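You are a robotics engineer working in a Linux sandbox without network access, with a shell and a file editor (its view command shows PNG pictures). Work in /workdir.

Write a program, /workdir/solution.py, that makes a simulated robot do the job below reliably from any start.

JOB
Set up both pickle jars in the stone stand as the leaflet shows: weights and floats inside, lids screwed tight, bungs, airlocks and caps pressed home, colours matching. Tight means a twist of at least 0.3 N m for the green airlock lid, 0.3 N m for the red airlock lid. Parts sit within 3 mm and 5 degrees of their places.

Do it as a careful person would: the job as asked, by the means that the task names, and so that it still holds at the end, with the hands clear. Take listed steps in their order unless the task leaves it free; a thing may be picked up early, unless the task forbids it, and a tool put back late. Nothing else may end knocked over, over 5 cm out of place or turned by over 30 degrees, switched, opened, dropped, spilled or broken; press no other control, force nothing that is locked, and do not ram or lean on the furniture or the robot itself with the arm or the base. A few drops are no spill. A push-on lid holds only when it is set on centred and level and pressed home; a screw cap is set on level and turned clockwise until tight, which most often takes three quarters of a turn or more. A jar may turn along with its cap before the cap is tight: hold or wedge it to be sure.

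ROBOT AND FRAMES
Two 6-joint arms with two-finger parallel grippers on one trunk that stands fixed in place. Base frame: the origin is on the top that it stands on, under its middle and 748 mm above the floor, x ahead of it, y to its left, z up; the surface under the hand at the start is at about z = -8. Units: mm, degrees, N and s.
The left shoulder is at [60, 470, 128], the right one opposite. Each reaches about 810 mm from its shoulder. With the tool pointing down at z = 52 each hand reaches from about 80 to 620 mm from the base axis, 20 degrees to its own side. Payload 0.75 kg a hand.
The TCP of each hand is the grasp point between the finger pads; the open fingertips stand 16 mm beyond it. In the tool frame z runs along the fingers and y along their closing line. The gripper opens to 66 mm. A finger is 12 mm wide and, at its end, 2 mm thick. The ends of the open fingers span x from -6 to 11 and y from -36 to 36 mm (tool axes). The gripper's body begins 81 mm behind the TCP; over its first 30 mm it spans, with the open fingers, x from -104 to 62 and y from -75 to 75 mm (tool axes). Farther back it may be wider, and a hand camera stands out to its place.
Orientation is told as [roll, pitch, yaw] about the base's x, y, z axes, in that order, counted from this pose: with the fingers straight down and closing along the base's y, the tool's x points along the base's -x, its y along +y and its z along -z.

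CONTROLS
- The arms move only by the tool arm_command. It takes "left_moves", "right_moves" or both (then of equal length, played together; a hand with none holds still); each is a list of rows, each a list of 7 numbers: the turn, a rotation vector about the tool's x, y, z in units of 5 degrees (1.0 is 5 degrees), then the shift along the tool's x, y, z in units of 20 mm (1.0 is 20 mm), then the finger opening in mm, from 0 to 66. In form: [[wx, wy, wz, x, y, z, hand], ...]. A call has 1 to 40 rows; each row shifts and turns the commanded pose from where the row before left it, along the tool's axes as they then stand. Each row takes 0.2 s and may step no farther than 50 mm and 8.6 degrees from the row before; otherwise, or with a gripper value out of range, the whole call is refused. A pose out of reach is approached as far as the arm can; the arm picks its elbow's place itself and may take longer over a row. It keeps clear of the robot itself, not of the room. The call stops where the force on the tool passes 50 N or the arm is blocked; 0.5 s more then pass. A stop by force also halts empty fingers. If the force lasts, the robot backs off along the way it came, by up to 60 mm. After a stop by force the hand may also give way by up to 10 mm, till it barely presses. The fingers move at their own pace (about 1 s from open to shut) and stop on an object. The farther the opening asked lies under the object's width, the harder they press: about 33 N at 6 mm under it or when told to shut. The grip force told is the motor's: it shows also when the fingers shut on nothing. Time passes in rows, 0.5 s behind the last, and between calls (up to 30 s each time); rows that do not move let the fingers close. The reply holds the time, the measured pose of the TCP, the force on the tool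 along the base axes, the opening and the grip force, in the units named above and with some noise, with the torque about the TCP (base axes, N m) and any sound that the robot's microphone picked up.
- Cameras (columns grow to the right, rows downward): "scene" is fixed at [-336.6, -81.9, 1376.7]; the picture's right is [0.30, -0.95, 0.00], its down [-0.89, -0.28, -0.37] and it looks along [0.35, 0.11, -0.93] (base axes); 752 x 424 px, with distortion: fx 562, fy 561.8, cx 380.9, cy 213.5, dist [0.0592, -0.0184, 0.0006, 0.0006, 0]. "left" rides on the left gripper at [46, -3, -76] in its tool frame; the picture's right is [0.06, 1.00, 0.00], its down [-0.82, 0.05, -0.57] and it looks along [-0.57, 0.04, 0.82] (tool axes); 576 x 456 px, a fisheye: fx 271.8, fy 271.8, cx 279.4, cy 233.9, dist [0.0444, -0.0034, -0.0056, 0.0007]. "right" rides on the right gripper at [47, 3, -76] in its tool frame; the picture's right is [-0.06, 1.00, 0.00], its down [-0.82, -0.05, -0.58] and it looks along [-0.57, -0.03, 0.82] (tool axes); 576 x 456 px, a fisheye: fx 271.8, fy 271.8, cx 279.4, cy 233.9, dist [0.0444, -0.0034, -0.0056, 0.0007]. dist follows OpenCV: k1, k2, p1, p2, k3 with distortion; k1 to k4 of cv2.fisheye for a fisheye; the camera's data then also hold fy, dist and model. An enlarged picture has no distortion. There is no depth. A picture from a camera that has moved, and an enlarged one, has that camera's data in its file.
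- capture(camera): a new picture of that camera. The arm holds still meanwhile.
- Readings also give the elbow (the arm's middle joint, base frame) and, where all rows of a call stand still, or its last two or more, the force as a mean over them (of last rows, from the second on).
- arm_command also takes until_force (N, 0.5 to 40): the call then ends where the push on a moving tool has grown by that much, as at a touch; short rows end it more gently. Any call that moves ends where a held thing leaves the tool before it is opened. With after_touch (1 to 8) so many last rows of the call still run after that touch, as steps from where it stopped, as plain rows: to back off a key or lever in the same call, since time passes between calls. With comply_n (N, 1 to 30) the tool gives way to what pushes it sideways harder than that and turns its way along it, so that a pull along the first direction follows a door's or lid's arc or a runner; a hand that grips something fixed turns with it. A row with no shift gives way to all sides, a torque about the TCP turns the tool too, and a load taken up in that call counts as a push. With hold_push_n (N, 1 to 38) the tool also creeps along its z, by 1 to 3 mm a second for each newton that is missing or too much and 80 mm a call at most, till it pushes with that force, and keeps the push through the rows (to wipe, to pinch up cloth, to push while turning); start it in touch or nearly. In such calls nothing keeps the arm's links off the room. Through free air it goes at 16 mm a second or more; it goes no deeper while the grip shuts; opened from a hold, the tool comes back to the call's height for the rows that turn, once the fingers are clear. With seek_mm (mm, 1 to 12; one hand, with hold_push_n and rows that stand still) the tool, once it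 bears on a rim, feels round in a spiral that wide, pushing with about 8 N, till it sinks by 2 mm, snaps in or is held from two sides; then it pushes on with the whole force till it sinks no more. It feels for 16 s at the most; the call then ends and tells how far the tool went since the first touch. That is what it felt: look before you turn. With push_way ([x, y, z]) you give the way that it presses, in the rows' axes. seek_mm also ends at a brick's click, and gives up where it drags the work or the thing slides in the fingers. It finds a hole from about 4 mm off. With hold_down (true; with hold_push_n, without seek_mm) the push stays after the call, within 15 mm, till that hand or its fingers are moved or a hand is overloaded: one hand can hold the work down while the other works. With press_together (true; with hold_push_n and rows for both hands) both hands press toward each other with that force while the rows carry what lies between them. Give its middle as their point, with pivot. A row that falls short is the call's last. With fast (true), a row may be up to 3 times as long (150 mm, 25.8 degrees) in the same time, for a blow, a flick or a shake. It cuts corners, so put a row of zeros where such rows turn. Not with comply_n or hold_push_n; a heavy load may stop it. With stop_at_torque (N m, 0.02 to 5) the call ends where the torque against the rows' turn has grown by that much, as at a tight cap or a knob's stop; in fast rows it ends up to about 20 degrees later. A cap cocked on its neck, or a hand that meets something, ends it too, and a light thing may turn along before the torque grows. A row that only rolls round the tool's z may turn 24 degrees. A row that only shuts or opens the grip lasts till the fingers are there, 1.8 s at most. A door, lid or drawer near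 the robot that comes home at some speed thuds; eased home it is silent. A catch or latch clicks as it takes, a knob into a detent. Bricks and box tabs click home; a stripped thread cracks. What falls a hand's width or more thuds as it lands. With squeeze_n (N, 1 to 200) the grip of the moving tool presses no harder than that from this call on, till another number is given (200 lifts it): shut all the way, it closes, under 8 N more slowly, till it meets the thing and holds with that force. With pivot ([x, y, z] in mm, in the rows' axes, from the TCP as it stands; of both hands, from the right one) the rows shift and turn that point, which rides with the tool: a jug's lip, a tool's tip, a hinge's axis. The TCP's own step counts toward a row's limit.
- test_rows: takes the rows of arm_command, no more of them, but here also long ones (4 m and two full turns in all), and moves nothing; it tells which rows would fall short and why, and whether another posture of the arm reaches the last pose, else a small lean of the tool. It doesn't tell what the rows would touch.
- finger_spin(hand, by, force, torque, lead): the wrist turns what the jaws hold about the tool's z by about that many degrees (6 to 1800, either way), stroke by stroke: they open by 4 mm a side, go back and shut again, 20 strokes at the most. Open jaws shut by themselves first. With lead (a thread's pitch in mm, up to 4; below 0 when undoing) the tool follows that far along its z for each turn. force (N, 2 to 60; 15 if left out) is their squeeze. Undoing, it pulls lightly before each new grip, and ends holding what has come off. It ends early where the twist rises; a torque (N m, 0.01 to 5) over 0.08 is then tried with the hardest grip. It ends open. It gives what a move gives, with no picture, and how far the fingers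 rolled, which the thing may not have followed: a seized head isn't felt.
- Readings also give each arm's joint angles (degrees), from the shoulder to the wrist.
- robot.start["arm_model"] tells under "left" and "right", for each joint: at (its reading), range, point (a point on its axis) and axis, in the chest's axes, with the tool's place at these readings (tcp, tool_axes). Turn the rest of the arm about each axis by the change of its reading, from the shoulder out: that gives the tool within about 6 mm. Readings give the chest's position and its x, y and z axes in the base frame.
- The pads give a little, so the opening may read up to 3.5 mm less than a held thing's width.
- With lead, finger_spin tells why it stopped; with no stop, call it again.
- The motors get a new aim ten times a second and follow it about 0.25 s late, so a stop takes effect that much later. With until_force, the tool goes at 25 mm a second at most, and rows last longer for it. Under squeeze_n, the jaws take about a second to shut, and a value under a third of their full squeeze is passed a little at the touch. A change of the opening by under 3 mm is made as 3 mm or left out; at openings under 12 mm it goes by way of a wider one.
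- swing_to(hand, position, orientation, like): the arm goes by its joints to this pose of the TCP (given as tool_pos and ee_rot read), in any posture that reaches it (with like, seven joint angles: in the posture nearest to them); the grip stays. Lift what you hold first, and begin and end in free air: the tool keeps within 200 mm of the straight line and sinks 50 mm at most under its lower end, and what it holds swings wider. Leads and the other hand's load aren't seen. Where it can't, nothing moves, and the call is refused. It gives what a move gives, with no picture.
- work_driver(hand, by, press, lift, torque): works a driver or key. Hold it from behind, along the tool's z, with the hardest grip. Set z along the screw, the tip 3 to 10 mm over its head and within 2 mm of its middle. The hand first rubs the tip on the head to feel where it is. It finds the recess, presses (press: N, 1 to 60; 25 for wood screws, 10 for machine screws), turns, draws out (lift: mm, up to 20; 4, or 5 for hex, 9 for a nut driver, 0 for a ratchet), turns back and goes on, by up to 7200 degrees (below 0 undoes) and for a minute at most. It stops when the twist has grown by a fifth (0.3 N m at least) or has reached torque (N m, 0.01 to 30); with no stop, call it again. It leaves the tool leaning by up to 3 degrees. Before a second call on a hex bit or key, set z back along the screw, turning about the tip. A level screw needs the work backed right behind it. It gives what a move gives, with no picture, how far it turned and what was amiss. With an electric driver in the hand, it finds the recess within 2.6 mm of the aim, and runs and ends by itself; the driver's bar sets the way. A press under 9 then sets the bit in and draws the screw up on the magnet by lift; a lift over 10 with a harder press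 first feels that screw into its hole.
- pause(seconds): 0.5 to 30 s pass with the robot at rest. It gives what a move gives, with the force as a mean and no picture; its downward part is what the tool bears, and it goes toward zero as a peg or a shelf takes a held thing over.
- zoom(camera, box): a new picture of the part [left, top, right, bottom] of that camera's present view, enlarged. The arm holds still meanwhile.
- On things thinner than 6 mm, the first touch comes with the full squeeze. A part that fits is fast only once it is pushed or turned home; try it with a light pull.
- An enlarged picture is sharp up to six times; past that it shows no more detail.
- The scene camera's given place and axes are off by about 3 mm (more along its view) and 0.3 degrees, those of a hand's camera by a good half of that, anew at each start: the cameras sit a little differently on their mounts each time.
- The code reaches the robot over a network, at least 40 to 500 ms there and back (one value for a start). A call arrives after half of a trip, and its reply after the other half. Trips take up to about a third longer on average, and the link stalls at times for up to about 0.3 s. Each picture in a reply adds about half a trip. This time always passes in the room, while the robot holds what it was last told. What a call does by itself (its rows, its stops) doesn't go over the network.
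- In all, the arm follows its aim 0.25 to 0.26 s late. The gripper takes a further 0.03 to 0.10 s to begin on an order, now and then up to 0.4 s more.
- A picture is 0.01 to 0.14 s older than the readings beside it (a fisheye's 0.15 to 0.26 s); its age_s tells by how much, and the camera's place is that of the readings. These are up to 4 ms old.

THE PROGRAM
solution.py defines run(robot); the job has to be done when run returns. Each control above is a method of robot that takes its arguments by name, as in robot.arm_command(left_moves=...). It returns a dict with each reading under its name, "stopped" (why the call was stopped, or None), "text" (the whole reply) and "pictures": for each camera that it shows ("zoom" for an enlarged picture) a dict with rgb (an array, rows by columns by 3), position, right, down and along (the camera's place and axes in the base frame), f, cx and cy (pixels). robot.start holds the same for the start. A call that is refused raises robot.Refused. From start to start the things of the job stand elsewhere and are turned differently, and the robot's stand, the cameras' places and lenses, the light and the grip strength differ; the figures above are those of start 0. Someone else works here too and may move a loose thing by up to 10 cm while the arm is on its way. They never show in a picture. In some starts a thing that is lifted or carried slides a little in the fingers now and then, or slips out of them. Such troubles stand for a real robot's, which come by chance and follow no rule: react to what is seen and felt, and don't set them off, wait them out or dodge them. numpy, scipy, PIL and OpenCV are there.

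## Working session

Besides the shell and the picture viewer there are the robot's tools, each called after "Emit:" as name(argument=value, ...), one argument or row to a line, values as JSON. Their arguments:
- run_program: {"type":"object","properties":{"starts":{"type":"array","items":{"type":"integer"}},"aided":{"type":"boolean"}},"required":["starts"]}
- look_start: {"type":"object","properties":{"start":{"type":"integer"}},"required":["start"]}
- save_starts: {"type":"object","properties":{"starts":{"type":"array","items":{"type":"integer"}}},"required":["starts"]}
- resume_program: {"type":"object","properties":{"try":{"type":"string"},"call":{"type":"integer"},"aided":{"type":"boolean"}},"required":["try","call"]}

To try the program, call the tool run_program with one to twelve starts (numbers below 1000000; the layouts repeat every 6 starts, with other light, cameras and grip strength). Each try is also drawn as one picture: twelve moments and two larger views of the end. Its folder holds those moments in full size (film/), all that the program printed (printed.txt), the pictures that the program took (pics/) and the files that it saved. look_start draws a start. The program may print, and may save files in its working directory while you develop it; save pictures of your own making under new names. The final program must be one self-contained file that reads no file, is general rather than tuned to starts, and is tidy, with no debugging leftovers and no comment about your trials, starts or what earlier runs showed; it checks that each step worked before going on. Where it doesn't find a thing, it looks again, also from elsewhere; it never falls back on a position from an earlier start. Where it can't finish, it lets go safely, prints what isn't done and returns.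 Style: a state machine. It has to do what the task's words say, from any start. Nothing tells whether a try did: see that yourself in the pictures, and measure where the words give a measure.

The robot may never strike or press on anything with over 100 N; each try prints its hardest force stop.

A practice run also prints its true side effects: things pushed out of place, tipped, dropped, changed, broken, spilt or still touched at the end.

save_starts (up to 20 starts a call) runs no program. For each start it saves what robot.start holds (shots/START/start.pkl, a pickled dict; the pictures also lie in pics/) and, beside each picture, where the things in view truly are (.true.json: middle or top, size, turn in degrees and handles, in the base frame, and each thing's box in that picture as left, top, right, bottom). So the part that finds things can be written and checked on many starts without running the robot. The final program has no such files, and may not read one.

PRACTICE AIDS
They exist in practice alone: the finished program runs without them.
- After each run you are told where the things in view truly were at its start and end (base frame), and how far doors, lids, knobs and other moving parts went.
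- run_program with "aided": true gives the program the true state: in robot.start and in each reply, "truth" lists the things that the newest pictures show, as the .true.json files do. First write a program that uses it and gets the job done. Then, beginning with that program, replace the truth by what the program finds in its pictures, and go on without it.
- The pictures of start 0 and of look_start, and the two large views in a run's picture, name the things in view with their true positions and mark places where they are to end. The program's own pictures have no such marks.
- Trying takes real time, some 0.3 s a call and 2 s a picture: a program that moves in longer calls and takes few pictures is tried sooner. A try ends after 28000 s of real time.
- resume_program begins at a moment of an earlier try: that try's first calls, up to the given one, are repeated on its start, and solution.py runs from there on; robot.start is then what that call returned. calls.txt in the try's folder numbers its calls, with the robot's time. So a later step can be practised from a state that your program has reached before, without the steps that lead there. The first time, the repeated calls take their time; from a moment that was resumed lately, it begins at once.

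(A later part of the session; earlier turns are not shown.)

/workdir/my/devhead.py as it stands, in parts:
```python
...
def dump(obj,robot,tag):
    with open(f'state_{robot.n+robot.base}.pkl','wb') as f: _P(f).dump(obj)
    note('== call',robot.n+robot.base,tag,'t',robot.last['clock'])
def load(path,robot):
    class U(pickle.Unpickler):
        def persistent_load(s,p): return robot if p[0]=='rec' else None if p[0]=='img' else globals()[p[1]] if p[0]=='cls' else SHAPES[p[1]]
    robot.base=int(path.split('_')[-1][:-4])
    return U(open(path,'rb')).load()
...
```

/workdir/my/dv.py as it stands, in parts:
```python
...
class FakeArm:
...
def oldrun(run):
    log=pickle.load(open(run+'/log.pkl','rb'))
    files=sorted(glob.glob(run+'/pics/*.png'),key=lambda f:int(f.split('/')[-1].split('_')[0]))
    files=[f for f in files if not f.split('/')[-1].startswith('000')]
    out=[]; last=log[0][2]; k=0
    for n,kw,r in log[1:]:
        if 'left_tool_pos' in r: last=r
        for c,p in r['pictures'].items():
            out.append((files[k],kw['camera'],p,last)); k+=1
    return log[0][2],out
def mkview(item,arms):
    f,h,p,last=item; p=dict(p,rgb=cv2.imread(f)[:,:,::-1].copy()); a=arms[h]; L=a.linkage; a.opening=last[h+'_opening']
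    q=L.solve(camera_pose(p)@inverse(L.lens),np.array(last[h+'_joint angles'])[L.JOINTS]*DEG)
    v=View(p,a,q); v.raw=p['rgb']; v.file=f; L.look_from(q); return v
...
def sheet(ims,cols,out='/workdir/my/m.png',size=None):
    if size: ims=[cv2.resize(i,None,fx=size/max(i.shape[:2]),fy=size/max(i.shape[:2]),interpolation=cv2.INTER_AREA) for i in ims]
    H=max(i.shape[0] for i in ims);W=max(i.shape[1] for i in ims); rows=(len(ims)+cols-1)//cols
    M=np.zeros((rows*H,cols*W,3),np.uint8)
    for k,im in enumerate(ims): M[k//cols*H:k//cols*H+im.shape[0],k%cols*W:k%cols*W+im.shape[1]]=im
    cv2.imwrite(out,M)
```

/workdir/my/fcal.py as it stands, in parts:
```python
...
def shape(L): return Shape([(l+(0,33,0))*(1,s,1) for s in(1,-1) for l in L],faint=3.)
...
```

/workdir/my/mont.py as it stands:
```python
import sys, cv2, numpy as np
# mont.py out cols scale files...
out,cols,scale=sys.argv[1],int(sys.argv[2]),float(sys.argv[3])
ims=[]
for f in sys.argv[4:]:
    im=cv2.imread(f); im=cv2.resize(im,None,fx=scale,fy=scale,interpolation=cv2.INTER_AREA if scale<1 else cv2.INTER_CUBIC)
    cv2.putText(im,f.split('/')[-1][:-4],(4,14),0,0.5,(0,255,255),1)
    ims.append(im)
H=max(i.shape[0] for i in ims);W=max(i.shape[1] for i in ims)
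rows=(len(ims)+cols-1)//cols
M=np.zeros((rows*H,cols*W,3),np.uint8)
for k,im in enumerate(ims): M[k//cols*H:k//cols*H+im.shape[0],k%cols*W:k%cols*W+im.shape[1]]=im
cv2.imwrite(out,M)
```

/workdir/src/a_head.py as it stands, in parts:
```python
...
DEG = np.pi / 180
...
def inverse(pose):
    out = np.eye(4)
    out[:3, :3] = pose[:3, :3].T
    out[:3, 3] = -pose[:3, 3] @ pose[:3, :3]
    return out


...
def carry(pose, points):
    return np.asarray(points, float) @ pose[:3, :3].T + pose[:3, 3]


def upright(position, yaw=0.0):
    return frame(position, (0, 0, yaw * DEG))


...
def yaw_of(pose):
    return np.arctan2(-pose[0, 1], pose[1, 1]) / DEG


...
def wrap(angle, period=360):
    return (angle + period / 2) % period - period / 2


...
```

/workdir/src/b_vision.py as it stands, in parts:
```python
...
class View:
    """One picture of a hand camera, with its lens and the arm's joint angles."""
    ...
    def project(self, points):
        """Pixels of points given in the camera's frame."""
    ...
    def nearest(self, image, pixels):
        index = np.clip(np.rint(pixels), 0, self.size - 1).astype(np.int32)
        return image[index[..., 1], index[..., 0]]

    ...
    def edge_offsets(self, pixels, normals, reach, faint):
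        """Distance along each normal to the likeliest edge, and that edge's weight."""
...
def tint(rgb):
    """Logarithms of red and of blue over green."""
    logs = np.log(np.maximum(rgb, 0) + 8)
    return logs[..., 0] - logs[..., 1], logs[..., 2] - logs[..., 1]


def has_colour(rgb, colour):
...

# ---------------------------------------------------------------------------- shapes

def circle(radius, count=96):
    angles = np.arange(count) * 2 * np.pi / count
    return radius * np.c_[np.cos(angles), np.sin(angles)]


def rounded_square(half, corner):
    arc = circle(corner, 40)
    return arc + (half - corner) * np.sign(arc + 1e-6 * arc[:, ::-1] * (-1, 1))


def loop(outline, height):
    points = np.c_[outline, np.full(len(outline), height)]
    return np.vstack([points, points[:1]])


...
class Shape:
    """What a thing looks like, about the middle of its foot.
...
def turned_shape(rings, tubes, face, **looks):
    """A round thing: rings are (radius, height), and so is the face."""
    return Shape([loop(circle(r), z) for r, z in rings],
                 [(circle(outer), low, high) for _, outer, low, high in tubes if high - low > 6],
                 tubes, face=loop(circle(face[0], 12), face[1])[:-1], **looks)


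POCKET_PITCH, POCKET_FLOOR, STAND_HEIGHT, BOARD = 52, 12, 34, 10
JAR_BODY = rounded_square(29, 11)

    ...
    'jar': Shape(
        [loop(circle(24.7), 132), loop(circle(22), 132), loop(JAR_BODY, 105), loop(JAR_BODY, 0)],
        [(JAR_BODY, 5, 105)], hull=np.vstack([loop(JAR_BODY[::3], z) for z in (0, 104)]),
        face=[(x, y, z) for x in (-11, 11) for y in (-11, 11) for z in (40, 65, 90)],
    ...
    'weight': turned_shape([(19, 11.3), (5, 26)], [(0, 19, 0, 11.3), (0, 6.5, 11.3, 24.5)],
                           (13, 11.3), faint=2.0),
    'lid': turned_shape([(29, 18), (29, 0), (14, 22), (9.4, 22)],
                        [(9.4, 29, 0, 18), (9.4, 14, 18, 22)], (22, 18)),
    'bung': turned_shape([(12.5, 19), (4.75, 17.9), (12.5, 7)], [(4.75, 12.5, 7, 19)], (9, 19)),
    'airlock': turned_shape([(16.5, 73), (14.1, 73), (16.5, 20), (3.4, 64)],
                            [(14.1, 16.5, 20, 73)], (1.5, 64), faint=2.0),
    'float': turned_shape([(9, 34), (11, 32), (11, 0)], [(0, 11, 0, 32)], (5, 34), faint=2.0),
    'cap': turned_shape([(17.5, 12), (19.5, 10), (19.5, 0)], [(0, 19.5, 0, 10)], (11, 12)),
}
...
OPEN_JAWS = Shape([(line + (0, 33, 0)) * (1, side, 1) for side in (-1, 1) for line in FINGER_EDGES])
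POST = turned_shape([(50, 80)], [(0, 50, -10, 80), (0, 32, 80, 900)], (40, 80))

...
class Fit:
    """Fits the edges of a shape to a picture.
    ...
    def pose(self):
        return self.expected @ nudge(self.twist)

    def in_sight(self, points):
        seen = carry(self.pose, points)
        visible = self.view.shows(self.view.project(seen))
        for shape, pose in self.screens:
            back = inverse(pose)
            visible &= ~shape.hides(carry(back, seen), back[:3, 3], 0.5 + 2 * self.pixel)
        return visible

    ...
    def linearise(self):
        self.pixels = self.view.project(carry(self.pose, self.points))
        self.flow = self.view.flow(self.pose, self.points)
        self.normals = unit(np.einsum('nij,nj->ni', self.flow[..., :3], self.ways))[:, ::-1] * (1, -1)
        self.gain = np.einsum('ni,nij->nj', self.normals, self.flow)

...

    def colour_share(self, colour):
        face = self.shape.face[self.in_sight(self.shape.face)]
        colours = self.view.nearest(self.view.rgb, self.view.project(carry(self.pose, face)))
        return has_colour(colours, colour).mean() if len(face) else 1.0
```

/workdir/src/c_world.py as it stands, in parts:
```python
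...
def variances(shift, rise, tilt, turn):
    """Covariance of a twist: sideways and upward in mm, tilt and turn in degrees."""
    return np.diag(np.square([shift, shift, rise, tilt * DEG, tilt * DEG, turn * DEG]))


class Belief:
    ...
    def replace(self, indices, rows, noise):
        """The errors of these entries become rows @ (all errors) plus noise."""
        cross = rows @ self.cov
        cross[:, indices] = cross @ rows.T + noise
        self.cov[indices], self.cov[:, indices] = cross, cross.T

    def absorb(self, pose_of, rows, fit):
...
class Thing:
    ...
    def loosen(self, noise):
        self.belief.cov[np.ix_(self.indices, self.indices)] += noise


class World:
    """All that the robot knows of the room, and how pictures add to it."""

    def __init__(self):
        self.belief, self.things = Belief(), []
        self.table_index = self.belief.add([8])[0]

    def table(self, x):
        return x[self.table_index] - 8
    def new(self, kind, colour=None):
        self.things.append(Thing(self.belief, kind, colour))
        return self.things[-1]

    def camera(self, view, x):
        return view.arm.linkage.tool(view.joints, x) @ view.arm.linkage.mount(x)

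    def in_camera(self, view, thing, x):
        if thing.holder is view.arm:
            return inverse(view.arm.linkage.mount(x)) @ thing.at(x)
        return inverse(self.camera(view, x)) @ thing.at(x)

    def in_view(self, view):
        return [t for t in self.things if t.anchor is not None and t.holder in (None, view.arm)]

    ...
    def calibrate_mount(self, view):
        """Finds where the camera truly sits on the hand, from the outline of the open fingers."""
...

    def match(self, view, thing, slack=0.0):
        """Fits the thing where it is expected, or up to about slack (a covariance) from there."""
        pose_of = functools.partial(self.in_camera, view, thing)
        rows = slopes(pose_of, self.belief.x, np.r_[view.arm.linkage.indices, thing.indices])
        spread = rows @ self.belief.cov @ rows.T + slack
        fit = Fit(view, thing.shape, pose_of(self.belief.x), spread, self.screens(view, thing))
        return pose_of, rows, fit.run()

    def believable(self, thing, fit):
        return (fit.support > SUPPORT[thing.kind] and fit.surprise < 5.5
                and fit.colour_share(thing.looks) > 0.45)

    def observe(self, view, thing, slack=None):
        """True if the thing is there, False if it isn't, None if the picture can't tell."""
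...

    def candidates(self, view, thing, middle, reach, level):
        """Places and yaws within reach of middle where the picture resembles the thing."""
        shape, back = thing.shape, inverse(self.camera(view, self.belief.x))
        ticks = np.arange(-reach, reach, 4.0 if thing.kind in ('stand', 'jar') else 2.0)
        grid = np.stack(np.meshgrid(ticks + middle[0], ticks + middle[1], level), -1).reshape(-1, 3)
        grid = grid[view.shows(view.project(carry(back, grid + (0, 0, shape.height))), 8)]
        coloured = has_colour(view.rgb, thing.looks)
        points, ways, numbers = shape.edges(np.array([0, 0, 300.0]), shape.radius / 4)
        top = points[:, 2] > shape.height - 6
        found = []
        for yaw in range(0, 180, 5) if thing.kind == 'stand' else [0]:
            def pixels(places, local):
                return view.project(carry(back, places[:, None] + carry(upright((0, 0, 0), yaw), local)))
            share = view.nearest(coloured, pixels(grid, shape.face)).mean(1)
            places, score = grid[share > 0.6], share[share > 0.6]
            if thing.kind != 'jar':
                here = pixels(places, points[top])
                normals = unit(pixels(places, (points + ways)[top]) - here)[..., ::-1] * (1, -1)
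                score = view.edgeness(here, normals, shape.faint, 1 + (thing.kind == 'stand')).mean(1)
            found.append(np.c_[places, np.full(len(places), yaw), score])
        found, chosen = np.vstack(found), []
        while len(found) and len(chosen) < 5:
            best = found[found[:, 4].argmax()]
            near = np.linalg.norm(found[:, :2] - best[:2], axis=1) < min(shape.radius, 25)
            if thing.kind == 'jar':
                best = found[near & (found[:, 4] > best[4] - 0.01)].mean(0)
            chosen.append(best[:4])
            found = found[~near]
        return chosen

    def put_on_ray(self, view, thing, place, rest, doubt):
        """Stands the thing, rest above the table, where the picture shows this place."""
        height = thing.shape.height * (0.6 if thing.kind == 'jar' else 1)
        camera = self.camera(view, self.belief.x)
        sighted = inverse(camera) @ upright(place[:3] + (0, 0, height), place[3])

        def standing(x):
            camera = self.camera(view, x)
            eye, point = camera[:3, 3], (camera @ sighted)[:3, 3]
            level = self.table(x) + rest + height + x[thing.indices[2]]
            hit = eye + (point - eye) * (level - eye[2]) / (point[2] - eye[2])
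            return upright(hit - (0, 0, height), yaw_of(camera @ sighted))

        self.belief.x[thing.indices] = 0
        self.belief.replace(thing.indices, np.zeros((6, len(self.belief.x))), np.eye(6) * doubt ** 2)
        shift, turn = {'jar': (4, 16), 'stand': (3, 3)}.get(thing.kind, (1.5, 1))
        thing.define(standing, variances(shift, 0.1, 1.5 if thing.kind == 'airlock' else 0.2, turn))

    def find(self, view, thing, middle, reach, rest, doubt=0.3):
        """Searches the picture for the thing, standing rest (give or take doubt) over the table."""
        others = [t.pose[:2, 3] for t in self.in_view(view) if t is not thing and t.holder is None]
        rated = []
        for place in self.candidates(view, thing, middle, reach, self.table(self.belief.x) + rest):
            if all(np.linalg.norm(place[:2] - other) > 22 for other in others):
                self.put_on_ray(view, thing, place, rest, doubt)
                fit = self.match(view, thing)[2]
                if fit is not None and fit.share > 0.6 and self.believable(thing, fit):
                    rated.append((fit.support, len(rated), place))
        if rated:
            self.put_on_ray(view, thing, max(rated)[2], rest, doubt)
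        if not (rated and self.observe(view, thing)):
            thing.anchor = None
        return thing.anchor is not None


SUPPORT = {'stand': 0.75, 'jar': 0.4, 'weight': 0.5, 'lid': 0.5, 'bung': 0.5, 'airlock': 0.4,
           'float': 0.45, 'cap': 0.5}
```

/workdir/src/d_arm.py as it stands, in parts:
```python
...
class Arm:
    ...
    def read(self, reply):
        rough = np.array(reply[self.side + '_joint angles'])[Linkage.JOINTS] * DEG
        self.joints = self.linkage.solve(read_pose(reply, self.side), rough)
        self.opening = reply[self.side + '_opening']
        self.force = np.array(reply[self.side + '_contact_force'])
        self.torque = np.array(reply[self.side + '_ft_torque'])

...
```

```bash
cd /workdir && cat > my/t.py <<'E'
from dv import *
runs=sorted(glob.glob('runs/015_start*'))
def truth_of(run):
    T={}
    for n,kw,r in pickle.load(open(run+'/log.pkl','rb')):
        for t in r.get('truth') or []:
            if 'size' in t: T[(t['name'].split()[-1],t['centre'][1]>0 if 'stand' not in t['name'] else 0)]=t
    return T
for run in (runs if len(sys.argv)<2 else sys.argv[1:]):
    start,items=oldrun(run); T=truth_of(run); t0=time.time()
    w=World(); arms={h:FakeArm(start,h,w) for h in('left','right')}
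    for h in arms: w.calibrate_mount(View(start['pictures'][h],arms[h],None))
    stand=w.new('stand'); K={h:[w.new(k,c) for k in('lid','cap','bung','weight','float','airlock','jar')] for h,c in(('left','green'),('right','red'))}
    hist={}; V=[]
    for i,it in enumerate(items[1:]):
        if 'zoom' not in it[0]: continue
        v=mkview(it,arms); h=it[1]; s=1 if h=='left' else -1
        for t in K[h]+[stand]:
            H=hist.setdefault((h,t.kind),[])
            if t.anchor is None:
                if t is stand and i%9!=7: continue
                r=w.find(v,t,(150,0) if t is stand else (150,s*250),190,0 if t is stand else BOARD+{'bung':1.5,'airlock':2}.get(t.kind,0))
                H.append('F' if r else 'f')
            else:
                f=w.match(v,t)[2]; r=w.observe(v,t)
                if r is not None: H.append(str(min(9,int(f.support*10))) if r else f'({it[0][-13:-4].split("_")[0].strip("/s")}:{f.support:.2f},{f.surprise:.1f},c{f.colour_share(t.looks):.1f})')
        V.append((it[0],w.camera(v,w.belief.x)))
    print(run,round(time.time()-t0))
    E=[(t,T[(t.kind,(h=='left'))]) for h in K for t in K[h] if t.anchor is not None]
    X=np.array([t.pose[:2,3] for t,_ in E]);Y=np.array([u['centre'][:2] for _,u in E],float)
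    M,_=cv2.estimateAffinePartial2D(X,Y,ransacReprojThreshold=4); out=''
    for (h,k),H in hist.items():
        t=stand if k=='stand' else [t for t in K[h] if t.kind==k][0]; u=T[(k,(h=='left') if k!='stand' else 0)]
        e=(M@np.r_[t.pose[:2,3],1]-u['centre'][:2]).round(1) if t.anchor is not None else None
        ye=f"yaw{wrap(yaw_of(t.pose)+np.arctan2(M[1,0],M[0,0])/DEG-u['yaw'],90):.1f}" if k in('jar',) and e is not None else ''
        if e is None or abs(e).max()>2 or '(' in ''.join(H) or 'f' in H or ye: out+=f"  {h[0]} {k} {''.join(H)} {e} {ye};"
    print(out)
    pickle.dump((w,K,stand,dict(V),M,T),open(run+'/w.pkl','wb'))
E
python3 my/t.py; python3 my/mont.py my/m.png 6 0.42 runs/015_start*/pics/{006,009}_zoom.png
```

```text
runs/015_start1 9
  l cap F(011:0.39,1.9,c0.0)(015:0.35,1.6,c0.2) [91.  -0.4] ;  l airlock ffF [-90.9  -6. ] ;  l jar F5665 [ 0.4 -0.2] yaw-0.8;  r jar fF746 [ 0.5 -0.3] yaw-1.6;
runs/015_start12 8
  l airlock F55 [2.6 2.8] ;  l jar F6585 [-0.1 -0. ] yaw-0.1;  r jar fF757 [ 0.7 -0.4] yaw-0.8;
runs/015_start2 8
  l jar F6684 [0.9 0.1] yaw0.0;  r jar fF666 [0.8 0.5] yaw0.1;
runs/015_start3 9
  l jar fffff None ;  r jar F6576 [0.6 0.2] yaw0.6;
runs/015_start4 8
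  l bung fF98 [0.1 0.7] ;  l airlock F67 [-1.8 -2.1] ;  l jar F5545 [0.8 0.2] yaw0.7;  r jar F6556 [0.2 0.5] yaw0.7;
runs/015_start5 9
  l jar fF666 [1.5 0.4] yaw0.1;  r jar F5567 [0.1 0.7] yaw-0.2;[ WARN:0@0.020] global loadsave.cpp:275 findDecoder imread_('runs/015_start*/pics/009_zoom.png'): can't open/read file: check file path/integrity
Traceback (most recent call last):
  File "/workdir/my/mont.py", line 6, in <module>
    im=cv2.imread(f); im=cv2.resize(im,None,fx=scale,fy=scale,interpolation=cv2.INTER_AREA if scale<1 else cv2.INTER_CUBIC)
                         ~~~~~~~~~~^^^^^^^^^^^^^^^^^^^^^^^^^^^^^^^^^^^^^^^^^^^^^^^^^^^^^^^^^^^^^^^^^^^^^^^^^^^^^^^^^^^^^^^^
cv2.error: OpenCV(4.12.0) /io/opencv/modules/imgproc/src/resize.cpp:4208: error: (-215:Assertion failed) !ssize.empty() in function 'resize'
```

View /workdir/my/m.png

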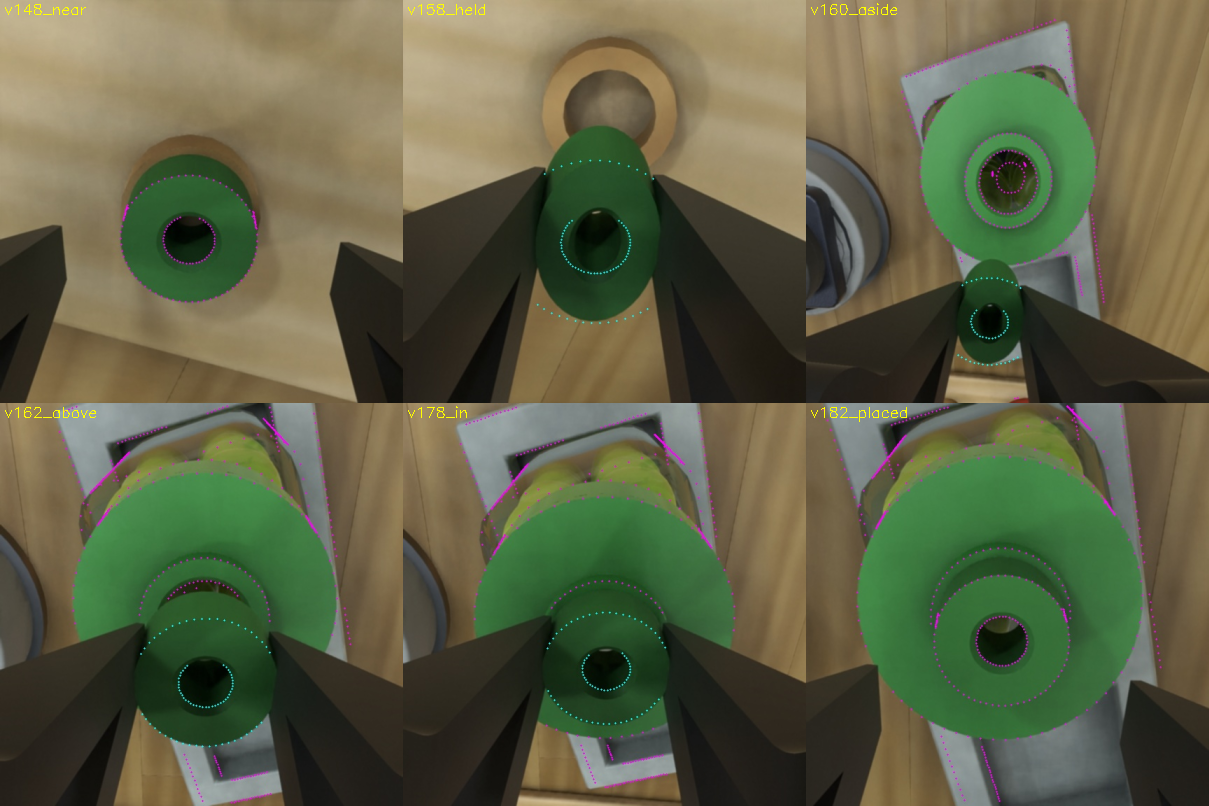

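```bash
cd /workdir && ls runs/015_start1/pics | head -14 | tr '\n' ' '; python3 my/mont.py my/m.png 3 0.75 runs/015_start1/pics/006_zoom.png runs/015_start3/pics/006_zoom.png runs/015_start12/pics/006_zoom.png 2>/dev/null ||  python3 my/mont.py my/m.png 3 0.75 $(for s in 1 3 12; do ls runs/015_start$s/pics/*zoom* | head -1; done)
```

```text
000_left.json 000_left.png 000_right.json 000_right.png 000_scene.json 000_scene.png 004_scene.json 004_scene.png 006_left.json 006_left.png 008_zoom.json 008_zoom.png 010_left.json 010_left.png Traceback (most recent call last):
  File "/workdir/my/mont.py", line 6, in <module>
    im=cv2.imread(f); im=cv2.resize(im,None,fx=scale,fy=scale,interpolation=cv2.INTER_AREA if scale<1 else cv2.INTER_CUBIC)
                         ~~~~~~~~~~^^^^^^^^^^^^^^^^^^^^^^^^^^^^^^^^^^^^^^^^^^^^^^^^^^^^^^^^^^^^^^^^^^^^^^^^^^^^^^^^^^^^^^^^
cv2.error: OpenCV(4.12.0) /io/opencv/modules/imgproc/src/resize.cpp:4208: error: (-215:Assertion failed) !ssize.empty() in function 'resize'
```

View /workdir/my/m.png

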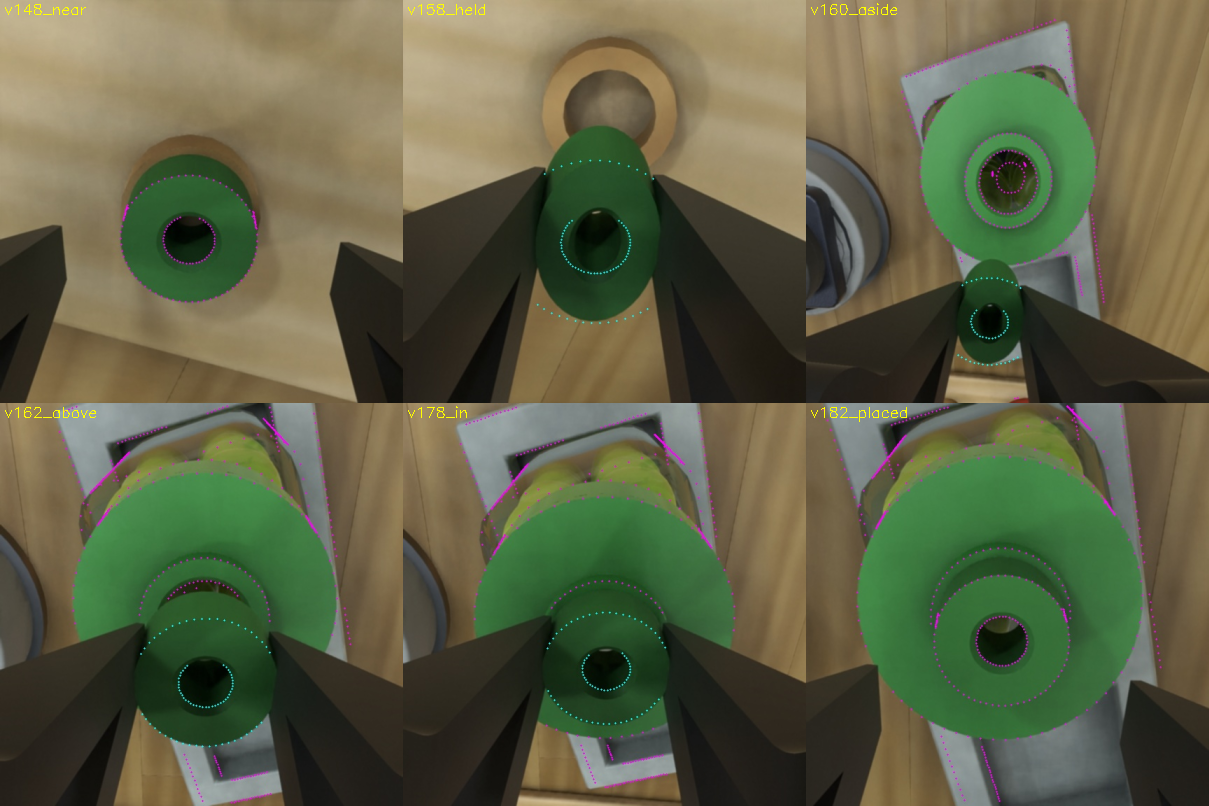

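```bash
cd /workdir && rm my/m.png; python3 my/mont.py my/m.png 3 0.75 $(for s in 1 3 12; do ls runs/015_start$s/pics/*zoom.png | head -1; done); ls my/m.png
```

```text
my/m.png
```

View /workdir/my/m.png

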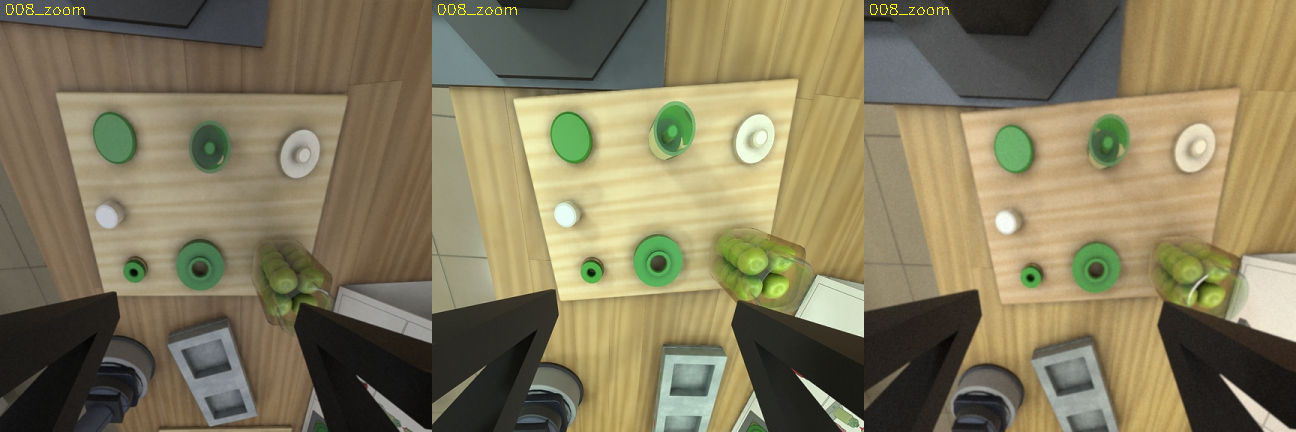

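```bash
cd /workdir && python3 - <<'E'
s=open('src/b_vision.py').read()
s=s.replace('''

# ---------------------------------------------------------------------------- shapes''','''

def likeness(rgb, colour):
    """From 0 to 1 for each pixel. Pickles behind glass are told from the wood around them."""
    like = has_colour(rgb, colour).astype(np.float32)
    if colour in ('tomato', 'pepper'):
        red, blue = tint(rgb)
        wood = np.median(np.r_[red[(blue < -0.15) & (rgb[..., 1] > 50)], 0.2])
        like *= np.clip((red - wood) / (0.6 if colour == 'pepper' else -0.25), 0, 1)
    return like


# ---------------------------------------------------------------------------- shapes''',1)
s=s.replace('''    """A round thing: rings are (radius, height), and so is the face."""''','''    """A round thing: its rings and those of its face are (radius, height)."""''')
s=s.replace("face=loop(circle(face[0], 12), face[1])[:-1], **looks)","face=np.vstack([loop(circle(r, 10), z)[:-1] for r, z in face]), **looks)")
for a,b in (("(13, 11.3), faint","[(13, 11.3)], faint"),("], (22, 18))","], [(22, 18)])"),("], (9, 19))","], [(9, 19)])"),("(1.5, 64), faint","[(2, 64), (9, 64), (15, 73)], faint"),("(5, 34), faint","[(5, 34)], faint"),("], (11, 12))","],\n                        [(2, 12), (9, 12), (14, 12)])")):
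    assert a in s,a; s=s.replace(a,b)
old=s[s.index("    def colour_share("):]
s=s.replace(old,'''    def face_colours(self):
        face = self.shape.face[self.in_sight(self.shape.face)]
        return self.view.nearest(self.view.rgb, self.view.project(carry(self.pose, face)))

    def colour_share(self, colour):
        colours = self.face_colours()
        return has_colour(colours, colour).mean() if len(colours) else 1.0

    def mottle(self):
        """How unevenly bright the face is."""
        colours = self.face_colours()
        return np.log(colours.sum(1) + 24).std() if len(colours) else 0.0


''')
open('src/b_vision.py','w').write(s)
s=open('src/c_world.py').read()
s=s.replace('''        coloured = has_colour(view.rgb, thing.looks)
''','''        coloured = likeness(view.rgb, thing.looks)
        for other in self.in_view(view):
            if other is not thing and other.kind != 'stand':
                outline = carry(self.in_camera(view, other, self.belief.x), np.vstack(other.shape.lines))
                if outline[:, 2].min() > 10:
                    cv2.fillConvexPoly(coloured, cv2.convexHull(np.int32(view.project(outline))), 0)
''')
s=s.replace("places, score = grid[share > 0.6], share[share > 0.6]","likely = share > (0.25 if thing.kind == 'jar' else 0.6)\n            places, score = grid[likely], share[likely]")
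s=s.replace("best[4] - 0.01)","0.9 * best[4])")
s=s.replace("""                    rated.append((fit.support, len(rated), place))""","""                    rated.append((fit.support, len(rated), place)); DBG.append((thing,thing.pose[:2,3],fit.support,fit.mottle()))""")
s+="DBG=[]\n"
open('src/c_world.py','w').write(s)
E
cat >> my/t.py <<'E'
    for t,p,su,mo in DBG:
        u=T[(t.kind,t.colour=='green' if t.colour else 0)]; ST.setdefault((t.kind,np.linalg.norm(p-u['centre'][:2])<45),[]).append((su,mo))
    DBG.clear()
for k,v in sorted(ST.items()): v=np.array(v); print(k,'sup',np.sort(v[:,0]),'mot',np.sort(v[:,1]) if k[0] in('cap','airlock') else '')
E
sed -i 's/^for run in (runs if/ST={}\nfor run in (runs if/' my/t.py; python3 my/t.py
```

```text
Traceback (most recent call last):
  File "/workdir/my/t.py", line 1, in <module>
    from dv import *
  File "/workdir/my/dv.py", line 4, in <module>
    exec(''.join(open(f).read() for f in sorted(glob.glob('/workdir/src/[a-c]_*.py'))))
    ~~~~^^^^^^^^^^^^^^^^^^^^^^^^^^^^^^^^^^^^^^^^^^^^^^^^^^^^^^^^^^^^^^^^^^^^^^^^^^^^^^^
  File "<string>", line 325, in <module>
  File "<string>", line 288, in turned_shape
TypeError: cannot unpack non-iterable int object
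```

```bash
cd /workdir && sed -i 's/(0, 32, 80, 900)\], (40, 80))/(0, 32, 80, 900)], [(40, 80)])/' src/b_vision.py && python3 my/t.py
```

```text
runs/015_start1 11
  l cap F(011:0.42,2.3,c0.1)(015:0.38,1.4,c0.1) [90.6 -0.3] ;  l airlock F(015:0.04,0.7,c0.2) [-74.3   0.6] ;  l jar F444 [ 1.9 -1.2] yaw-9.3;  r jar fF646 [0.5 0. ] yaw-0.6;
runs/015_start12 9
  l airlock F45 [2.7 2.8] ;  l jar F5584 [0.  0.3] yaw-0.5;  r jar fF657 [ 0.3 -0.3] yaw-0.9;
runs/015_start2 9
  l jar F(010:0.34,2.3,c1.0)54 [ 0.6 -1.5] yaw5.6;  r jar fF656 [0.6 0.1] yaw2.2;
runs/015_start3 9
  l jar F676 [ 1.1 -0.5] yaw-1.3;  r jar F5575 [0.1 0.2] yaw0.5;
runs/015_start4 8
  l bung fF88 [-0.1  0.3] ;  l jar F4444 [ 0.6 -0.1] yaw2.6;  r jar F6555 [0.  0.6] yaw0.7;
runs/015_start5 10
  l jar fF666 [1.4 0.4] yaw-0.0;  r jar F5566 [0.2 0.6] yaw-0.3;
('airlock', np.False_) sup [0.41 0.43] mot [0.1  0.16]
('airlock', np.True_) sup [0.81 0.88 0.89 0.89 0.91 0.92 0.96 0.96 0.97 0.97 0.98] mot [0.18 0.18 0.18 0.18 0.19 0.2  0.21 0.21 0.25 0.25 0.26]
('bung', np.True_) sup [0.58 0.8  0.81 0.85 0.87 0.87 0.87 0.88 0.88 0.9  0.91 0.92 0.92] mot 
('cap', np.False_) sup [0.51 0.63 0.73 0.76 0.8  0.82 0.84 0.85 0.85 0.87 1.  ] mot [0.15 0.16 0.16 0.17 0.18 0.18 0.18 0.19 0.19 0.19 0.2 ]
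('cap', np.True_) sup [0.89 0.89 0.9  0.91 0.92 0.92 0.92 0.93 0.96 0.99 1.   1.  ] mot [0.01 0.01 0.01 0.01 0.01 0.01 0.01 0.01 0.01 0.01 0.02 0.02]
('float', np.True_) sup [0.62 0.63 0.64 0.65 0.67 0.68 0.69 0.7  0.74 0.79 0.81 0.83] mot 
('jar', np.True_) sup [0.4  0.45 0.46 0.5  0.51 0.51 0.52 0.53 0.54 0.56 0.57 0.57 0.57 0.59 0.59 0.59 0.61 0.62 0.63 0.64] mot 
('lid', np.True_) sup [0.89 0.94 0.95 0.96 0.96 0.98 0.98 0.98 0.98 0.99 0.99 1.  ] mot 
('stand', np.True_) sup [1. 1. 1. 1. 1. 1.] mot 
('weight', np.True_) sup [0.91 0.91 0.91 0.91 0.91 0.91 0.91 0.91 0.91 0.92 0.93 0.95] mot 
```

```bash
cd /workdir && rm my/m.png; cat > my/t2.py <<'E'
from dv import *
ims=[]
for run,h,k in(('runs/015_start2','left',4),('runs/015_start4','right',4),('runs/015_start1','left',2)):
    start,items=oldrun(run); w,K,stand,V,M,T=pickle.load(open(run+'/w.pkl','rb'))
    it=[it for it in items if it[1]==h and 'zoom' in it[0]][k]
    p=dict(it[2],rgb=cv2.imread(it[0])[:,:,::-1].copy()); v=View(p,None,None); P=inverse(V[it[0]])@K[h][-1].pose
    u=v.project(carry(P,np.vstack([loop(circle(38),0),loop(circle(38),132)]))); c=(u.min(0)+u.max(0))/2; r=np.ptp(u,axis=0).max()/2; n=240
    A=np.array([[n/r,0,n-c[0]*n/r],[0,n/r,n-c[1]*n/r]])
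    im=cv2.warpAffine(p['rgb'][:,:,::-1],A,(2*n,2*n),flags=cv2.INTER_CUBIC).astype(float); im=np.clip(im+1.5*(cv2.GaussianBlur(im,(0,0),1.2)-cv2.GaussianBlur(im,(0,0),8)),0,255).astype(np.uint8)
    ims.append(im)
sheet(ims,3)
E
python3 my/t2.py
```

```text
(no output)
```

View /workdir/my/m.png

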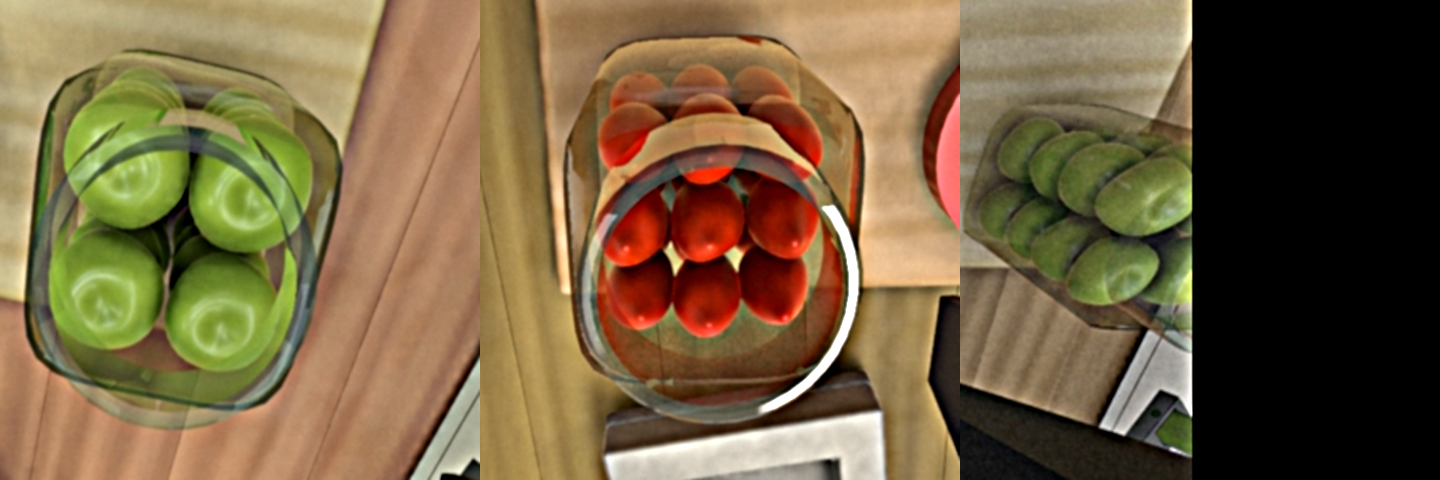

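```bash
cd /workdir && cat > my/t3.py <<'E'
from dv import *
D=[]
for run in sorted(glob.glob('runs/015_start*')):
    start,items=oldrun(run); w,K,stand,V,M,T=pickle.load(open(run+'/w.pkl','rb')); Mi=cv2.invertAffineTransform(M)
    for h in K:
        u=T['jar',h=='left']; P=upright((*(Mi@[*u['centre'][:2],1]),K[h][0].pose[2,3]),u['yaw']-np.arctan2(M[1,0],M[0,0])/DEG)
        if run.endswith('start1') and h=='left': continue
        for k in(1,4):
            it=[it for it in items if it[1]==h and 'zoom' in it[0]][k]
            D.append((View(dict(it[2],rgb=cv2.imread(it[0])[:,:,::-1].copy()),None,None),inverse(V[it[0]])@P))
def mk(p):
    B=rounded_square(p['half'],p['corner']); F=rounded_square(p['fhalf'],p['fcorner'])
    return Shape([loop(circle(p['ro']),132),loop(circle(p['ri']),132),loop(B,p['sz']),loop(F,p['fz'])],[(B,8,p['sz'])],hull=np.vstack([loop(F[::3],p['fz']),loop(B[::3],p['sz']-1)]),faint=1.2)
def sc(p,show=False):
    sh=mk(p); Fs=[Fit(v,sh,P,variances(.8,.5,.25,.7),[]).run() for v,P in D]
    if show:
        print(np.array([f.support for f in Fs]))
        for n in range(6):
            o=[]
            for f in Fs:
                f.linearise(); off,wt=f.view.edge_offsets(f.pixels,f.normals,2,1.2); m=f.numbers==n
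                if m.any(): o.append(np.mean(np.minimum(2*wt[m],1)*(abs(off[m])<1)))
            print(n,len(o),np.mean(o).round(2),end='; ')
    return np.mean([f.support for f in Fs])
p=dict(half=29,corner=11,fhalf=29,fcorner=11,ro=24.7,ri=22,sz=105,fz=0); b=sc(p,True); print(b)
for rnd in range(2):
    for k,d in(('corner',2),('sz',2),('half',.3),('fhalf',.5),('fcorner',2),('ro',.25),('ri',.25)):
        for s in(1,-1):
            while True:
                q=dict(p); q[k]+=s*d/(1+rnd); c=sc(q)
                if c>b+.001: p,b=q,c
                else: break
    print(p,b)
sc(p,True)
E
time python3 my/t3.py
```

```text
[0.5  0.7  0.2  0.27 0.65 0.75 0.42 0.23 0.27 0.63 0.48 0.62 0.67 0.63 0.54 0.54 0.64 0.67 0.41 0.18 0.59 0.72]
0 22 0.49; 1 22 0.51; 2 22 0.46; 3 19 0.67; 4 13 0.64; 5 13 0.69; 0.5154632
{'half': 29, 'corner': 13.0, 'fhalf': 29, 'fcorner': 15.0, 'ro': 25.45, 'ri': 21.75, 'sz': 107.0, 'fz': 0} 0.5855367
{'half': 29, 'corner': 13.0, 'fhalf': 29, 'fcorner': 15.0, 'ro': 25.45, 'ri': 21.75, 'sz': 106.0, 'fz': 0} 0.5947568
[0.62 0.82 0.29 0.33 0.71 0.78 0.4  0.22 0.35 0.78 0.37 0.8  0.83 0.8  0.65 0.65 0.87 0.7  0.44 0.19 0.74 0.73]
0 22 0.52; 1 22 0.62; 2 22 0.55; 3 19 0.67; 4 15 0.65; 5 15 0.68; 
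real	0m10.986s
user	0m10.741s
sys	0m0.246s
```

```bash
cd /workdir && sed -i 's/variances(.8,.5,.25,.7)/variances(2,1.5,.5,1)/; s/p=dict(half=29,corner=11,fhalf=29,fcorner=11,ro=24.7,ri=22,sz=105,fz=0)/p=dict(half=29,corner=13,fhalf=29,fcorner=14,ro=25.2,ri=22,sz=106,fz=0)/; s/range(2):/range(3):/' my/t3.py && python3 my/t3.py
```

```text
[0.65 0.77 0.72 0.64 0.71 0.76 0.74 0.37 0.72 0.7  0.83 0.8  0.8  0.79 0.65 0.66 0.86 0.68 0.71 0.21 0.72 0.73]
0 22 0.62; 1 22 0.49; 2 22 0.69; 3 19 0.74; 4 13 0.71; 5 13 0.84; 0.69173
{'half': 29, 'corner': 13, 'fhalf': 29.5, 'fcorner': 14, 'ro': 25.2, 'ri': 21.75, 'sz': 106, 'fz': 0} 0.6985185
{'half': 29.15, 'corner': 13, 'fhalf': 29.0, 'fcorner': 14, 'ro': 25.2, 'ri': 21.875, 'sz': 105.0, 'fz': 0} 0.72397435
{'half': 29.15, 'corner': 13, 'fhalf': 29.0, 'fcorner': 14, 'ro': 25.2, 'ri': 21.875, 'sz': 104.33333333333333, 'fz': 0} 0.72519076
[0.68 0.82 0.73 0.71 0.76 0.8  0.8  0.38 0.74 0.79 0.81 0.84 0.8  0.81 0.67 0.72 0.85 0.76 0.71 0.24 0.75 0.78]
0 22 0.62; 1 22 0.7; 2 22 0.68; 3 18 0.8; 4 13 0.8; 5 13 0.87; 
```

```bash
cd /workdir && python3 - <<'E'
s=open('src/b_vision.py').read()
s=s.replace("JAR_BODY = rounded_square(29, 11)","JAR_BODY = rounded_square(29.1, 13.3)")
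s=s.replace("loop(circle(24.7), 132), loop(circle(22), 132), loop(JAR_BODY, 105)","loop(circle(25.1), 132), loop(circle(21.9), 132), loop(JAR_BODY, 104.5)").replace("[(JAR_BODY, 5, 105)]","[(JAR_BODY, 8, 104)]").replace("for z in (0, 104)","for z in (0, 103.5)")
open('src/b_vision.py','w').write(s)
s=open('src/c_world.py').read()
s=s.replace("; DBG.append((thing,thing.pose[:2,3],fit.support,fit.mottle()))","").replace("DBG=[]\n","")
old=s[s.index("    def believable("):s.index("    def candidates(")]
s=s.replace(old,'''    def merit(self, thing, fit):
        """The share of the edges that the picture bears out, or 0 if the fit isn't believable."""
        believable = (fit is not None and fit.support > SUPPORT[thing.kind] and fit.surprise < 5.5
                      and fit.colour_share(thing.looks) > 0.45
                      and (thing.kind != 'cap' or thing.holder or fit.mottle() < 0.1))
        return fit.support if believable else 0.0

    def observe(self, view, thing, slack=None):
        """True if the thing is there, False if it isn't, None if the picture can't tell.

        With slack, it may also have moved by about that much.
        """
        pose_of, rows, fit = self.match(view, thing)
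        if slack is not None and self.merit(thing, fit) < 0.85:
            moved = self.match(view, thing, slack)[2]
            if self.merit(thing, moved) > self.merit(thing, fit) + 0.1:
                thing.loosen(slack)
                fit = moved
        if not self.merit(thing, fit):
            return False if fit is not None and fit.share > 0.45 else None
        self.belief.absorb(pose_of, rows, fit)
        return True

''')
s=s.replace("""            chosen.append(best[:4])
""","""            chosen += [best[:4] + (0, 0, 0, yaw)
                       for yaw in (range(-30, 50, 15) if thing.kind == 'jar' else [0])]
""").replace("while len(found) and len(chosen) < 5:","while len(found) and len(chosen) < 7:").replace("{'jar': (4, 16),","{'jar': (4, 5),")
old=s[s.index("SUPPORT = {"):]
s=s.replace(old,"")
s=s.replace("class World:","""SUPPORT = {'stand': 0.72, 'jar': 0.48, 'weight': 0.55, 'lid': 0.55, 'bung': 0.55, 'airlock': 0.6,
           'float': 0.5, 'cap': 0.6}


class World:""")
open('src/c_world.py','w').write(s)
s=open('my/t.py').read(); open('my/t.py','w').write(s[:s.index("    for t,p,su,mo")])
E
python3 my/t.py
```

```text
Traceback (most recent call last):
  File "/workdir/my/t.py", line 23, in <module>
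    r=w.find(v,t,(150,0) if t is stand else (150,s*250),190,0 if t is stand else BOARD+{'bung':1.5,'airlock':2}.get(t.kind,0))
  File "<string>", line 737, in find
AttributeError: 'World' object has no attribute 'believable'
```

```bash
cd /workdir && sed -i 's/if fit is not None and fit.share > 0.6 and self.believable(thing, fit):/if self.merit(thing, fit) and fit.share > 0.7:/' src/c_world.py && sed -i 's/r=w.observe(v,t)$/r=w.observe(v,t,variances(3,1,2 if t.kind=="airlock" else .1,6))/' my/t.py && python3 my/t.py
```

```text
runs/015_start1 15
  l jar F6667 [ 0.3 -0.4] yaw0.6;  r jar fF648 [ 0.1 -0.1] yaw-0.2;
runs/015_start12 14
  l float F(011:0.49,0.7,c1.0)7 [-0.1 -0.1] ;  l jar fF677 [0.  0.5] yaw0.2;  r jar fF667 [ 0.4 -0.1] yaw0.3;
runs/015_start2 13
  l jar fF788 [ 0.4 -0.4] yaw0.4;  r jar fF766 [0.7 0.4] yaw-0.2;
runs/015_start3 12
  l jar F787 [ 0.8 -0.4] yaw0.5;  r jar F8568 [ 0.4 -0.1] yaw0.5;Traceback (most recent call last):
  File "/workdir/my/t.py", line 26, in <module>
    f=w.match(v,t)[2]; r=w.observe(v,t,variances(3,1,2 if t.kind=="airlock" else .1,6))
      ~~~~~~~^^^^^
  File "<string>", line 649, in match
  File "<string>", line 418, in run
  File "<string>", line 373, in scan
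    r = gufunc(a, signature=signature)
    raise LinAlgError("Matrix is not positive definite")
numpy.linalg.LinAlgError: Matrix is not positive definite
```

```bash
cd /workdir && python3 - <<'E'
s=open('src/c_world.py').read()
s=s.replace("def match(self, view, thing, slack=0.0):","def match(self, view, thing, slack=None):")
s=s.replace("""        spread = rows @ self.belief.cov @ rows.T + slack
""","""        spread = rows @ self.belief.cov @ rows.T
        if slack is not None:
            spread += rows[:, thing.indices] @ slack @ rows[:, thing.indices].T
""")
open('src/c_world.py','w').write(s)
E
python3 my/t.py runs/015_start4 runs/015_start5
```

```text
runs/015_start4 12
  l bung fF98 [0.1 0.1] ;  l jar fF557 [0.4 0. ] yaw-0.1;  r jar F8647 [0.1 0.7] yaw0.9;
runs/015_start5 14
  l jar fF757 [1.2 0.1] yaw0.1;  r jar fF677 [0.2 0.2] yaw0.9;
```

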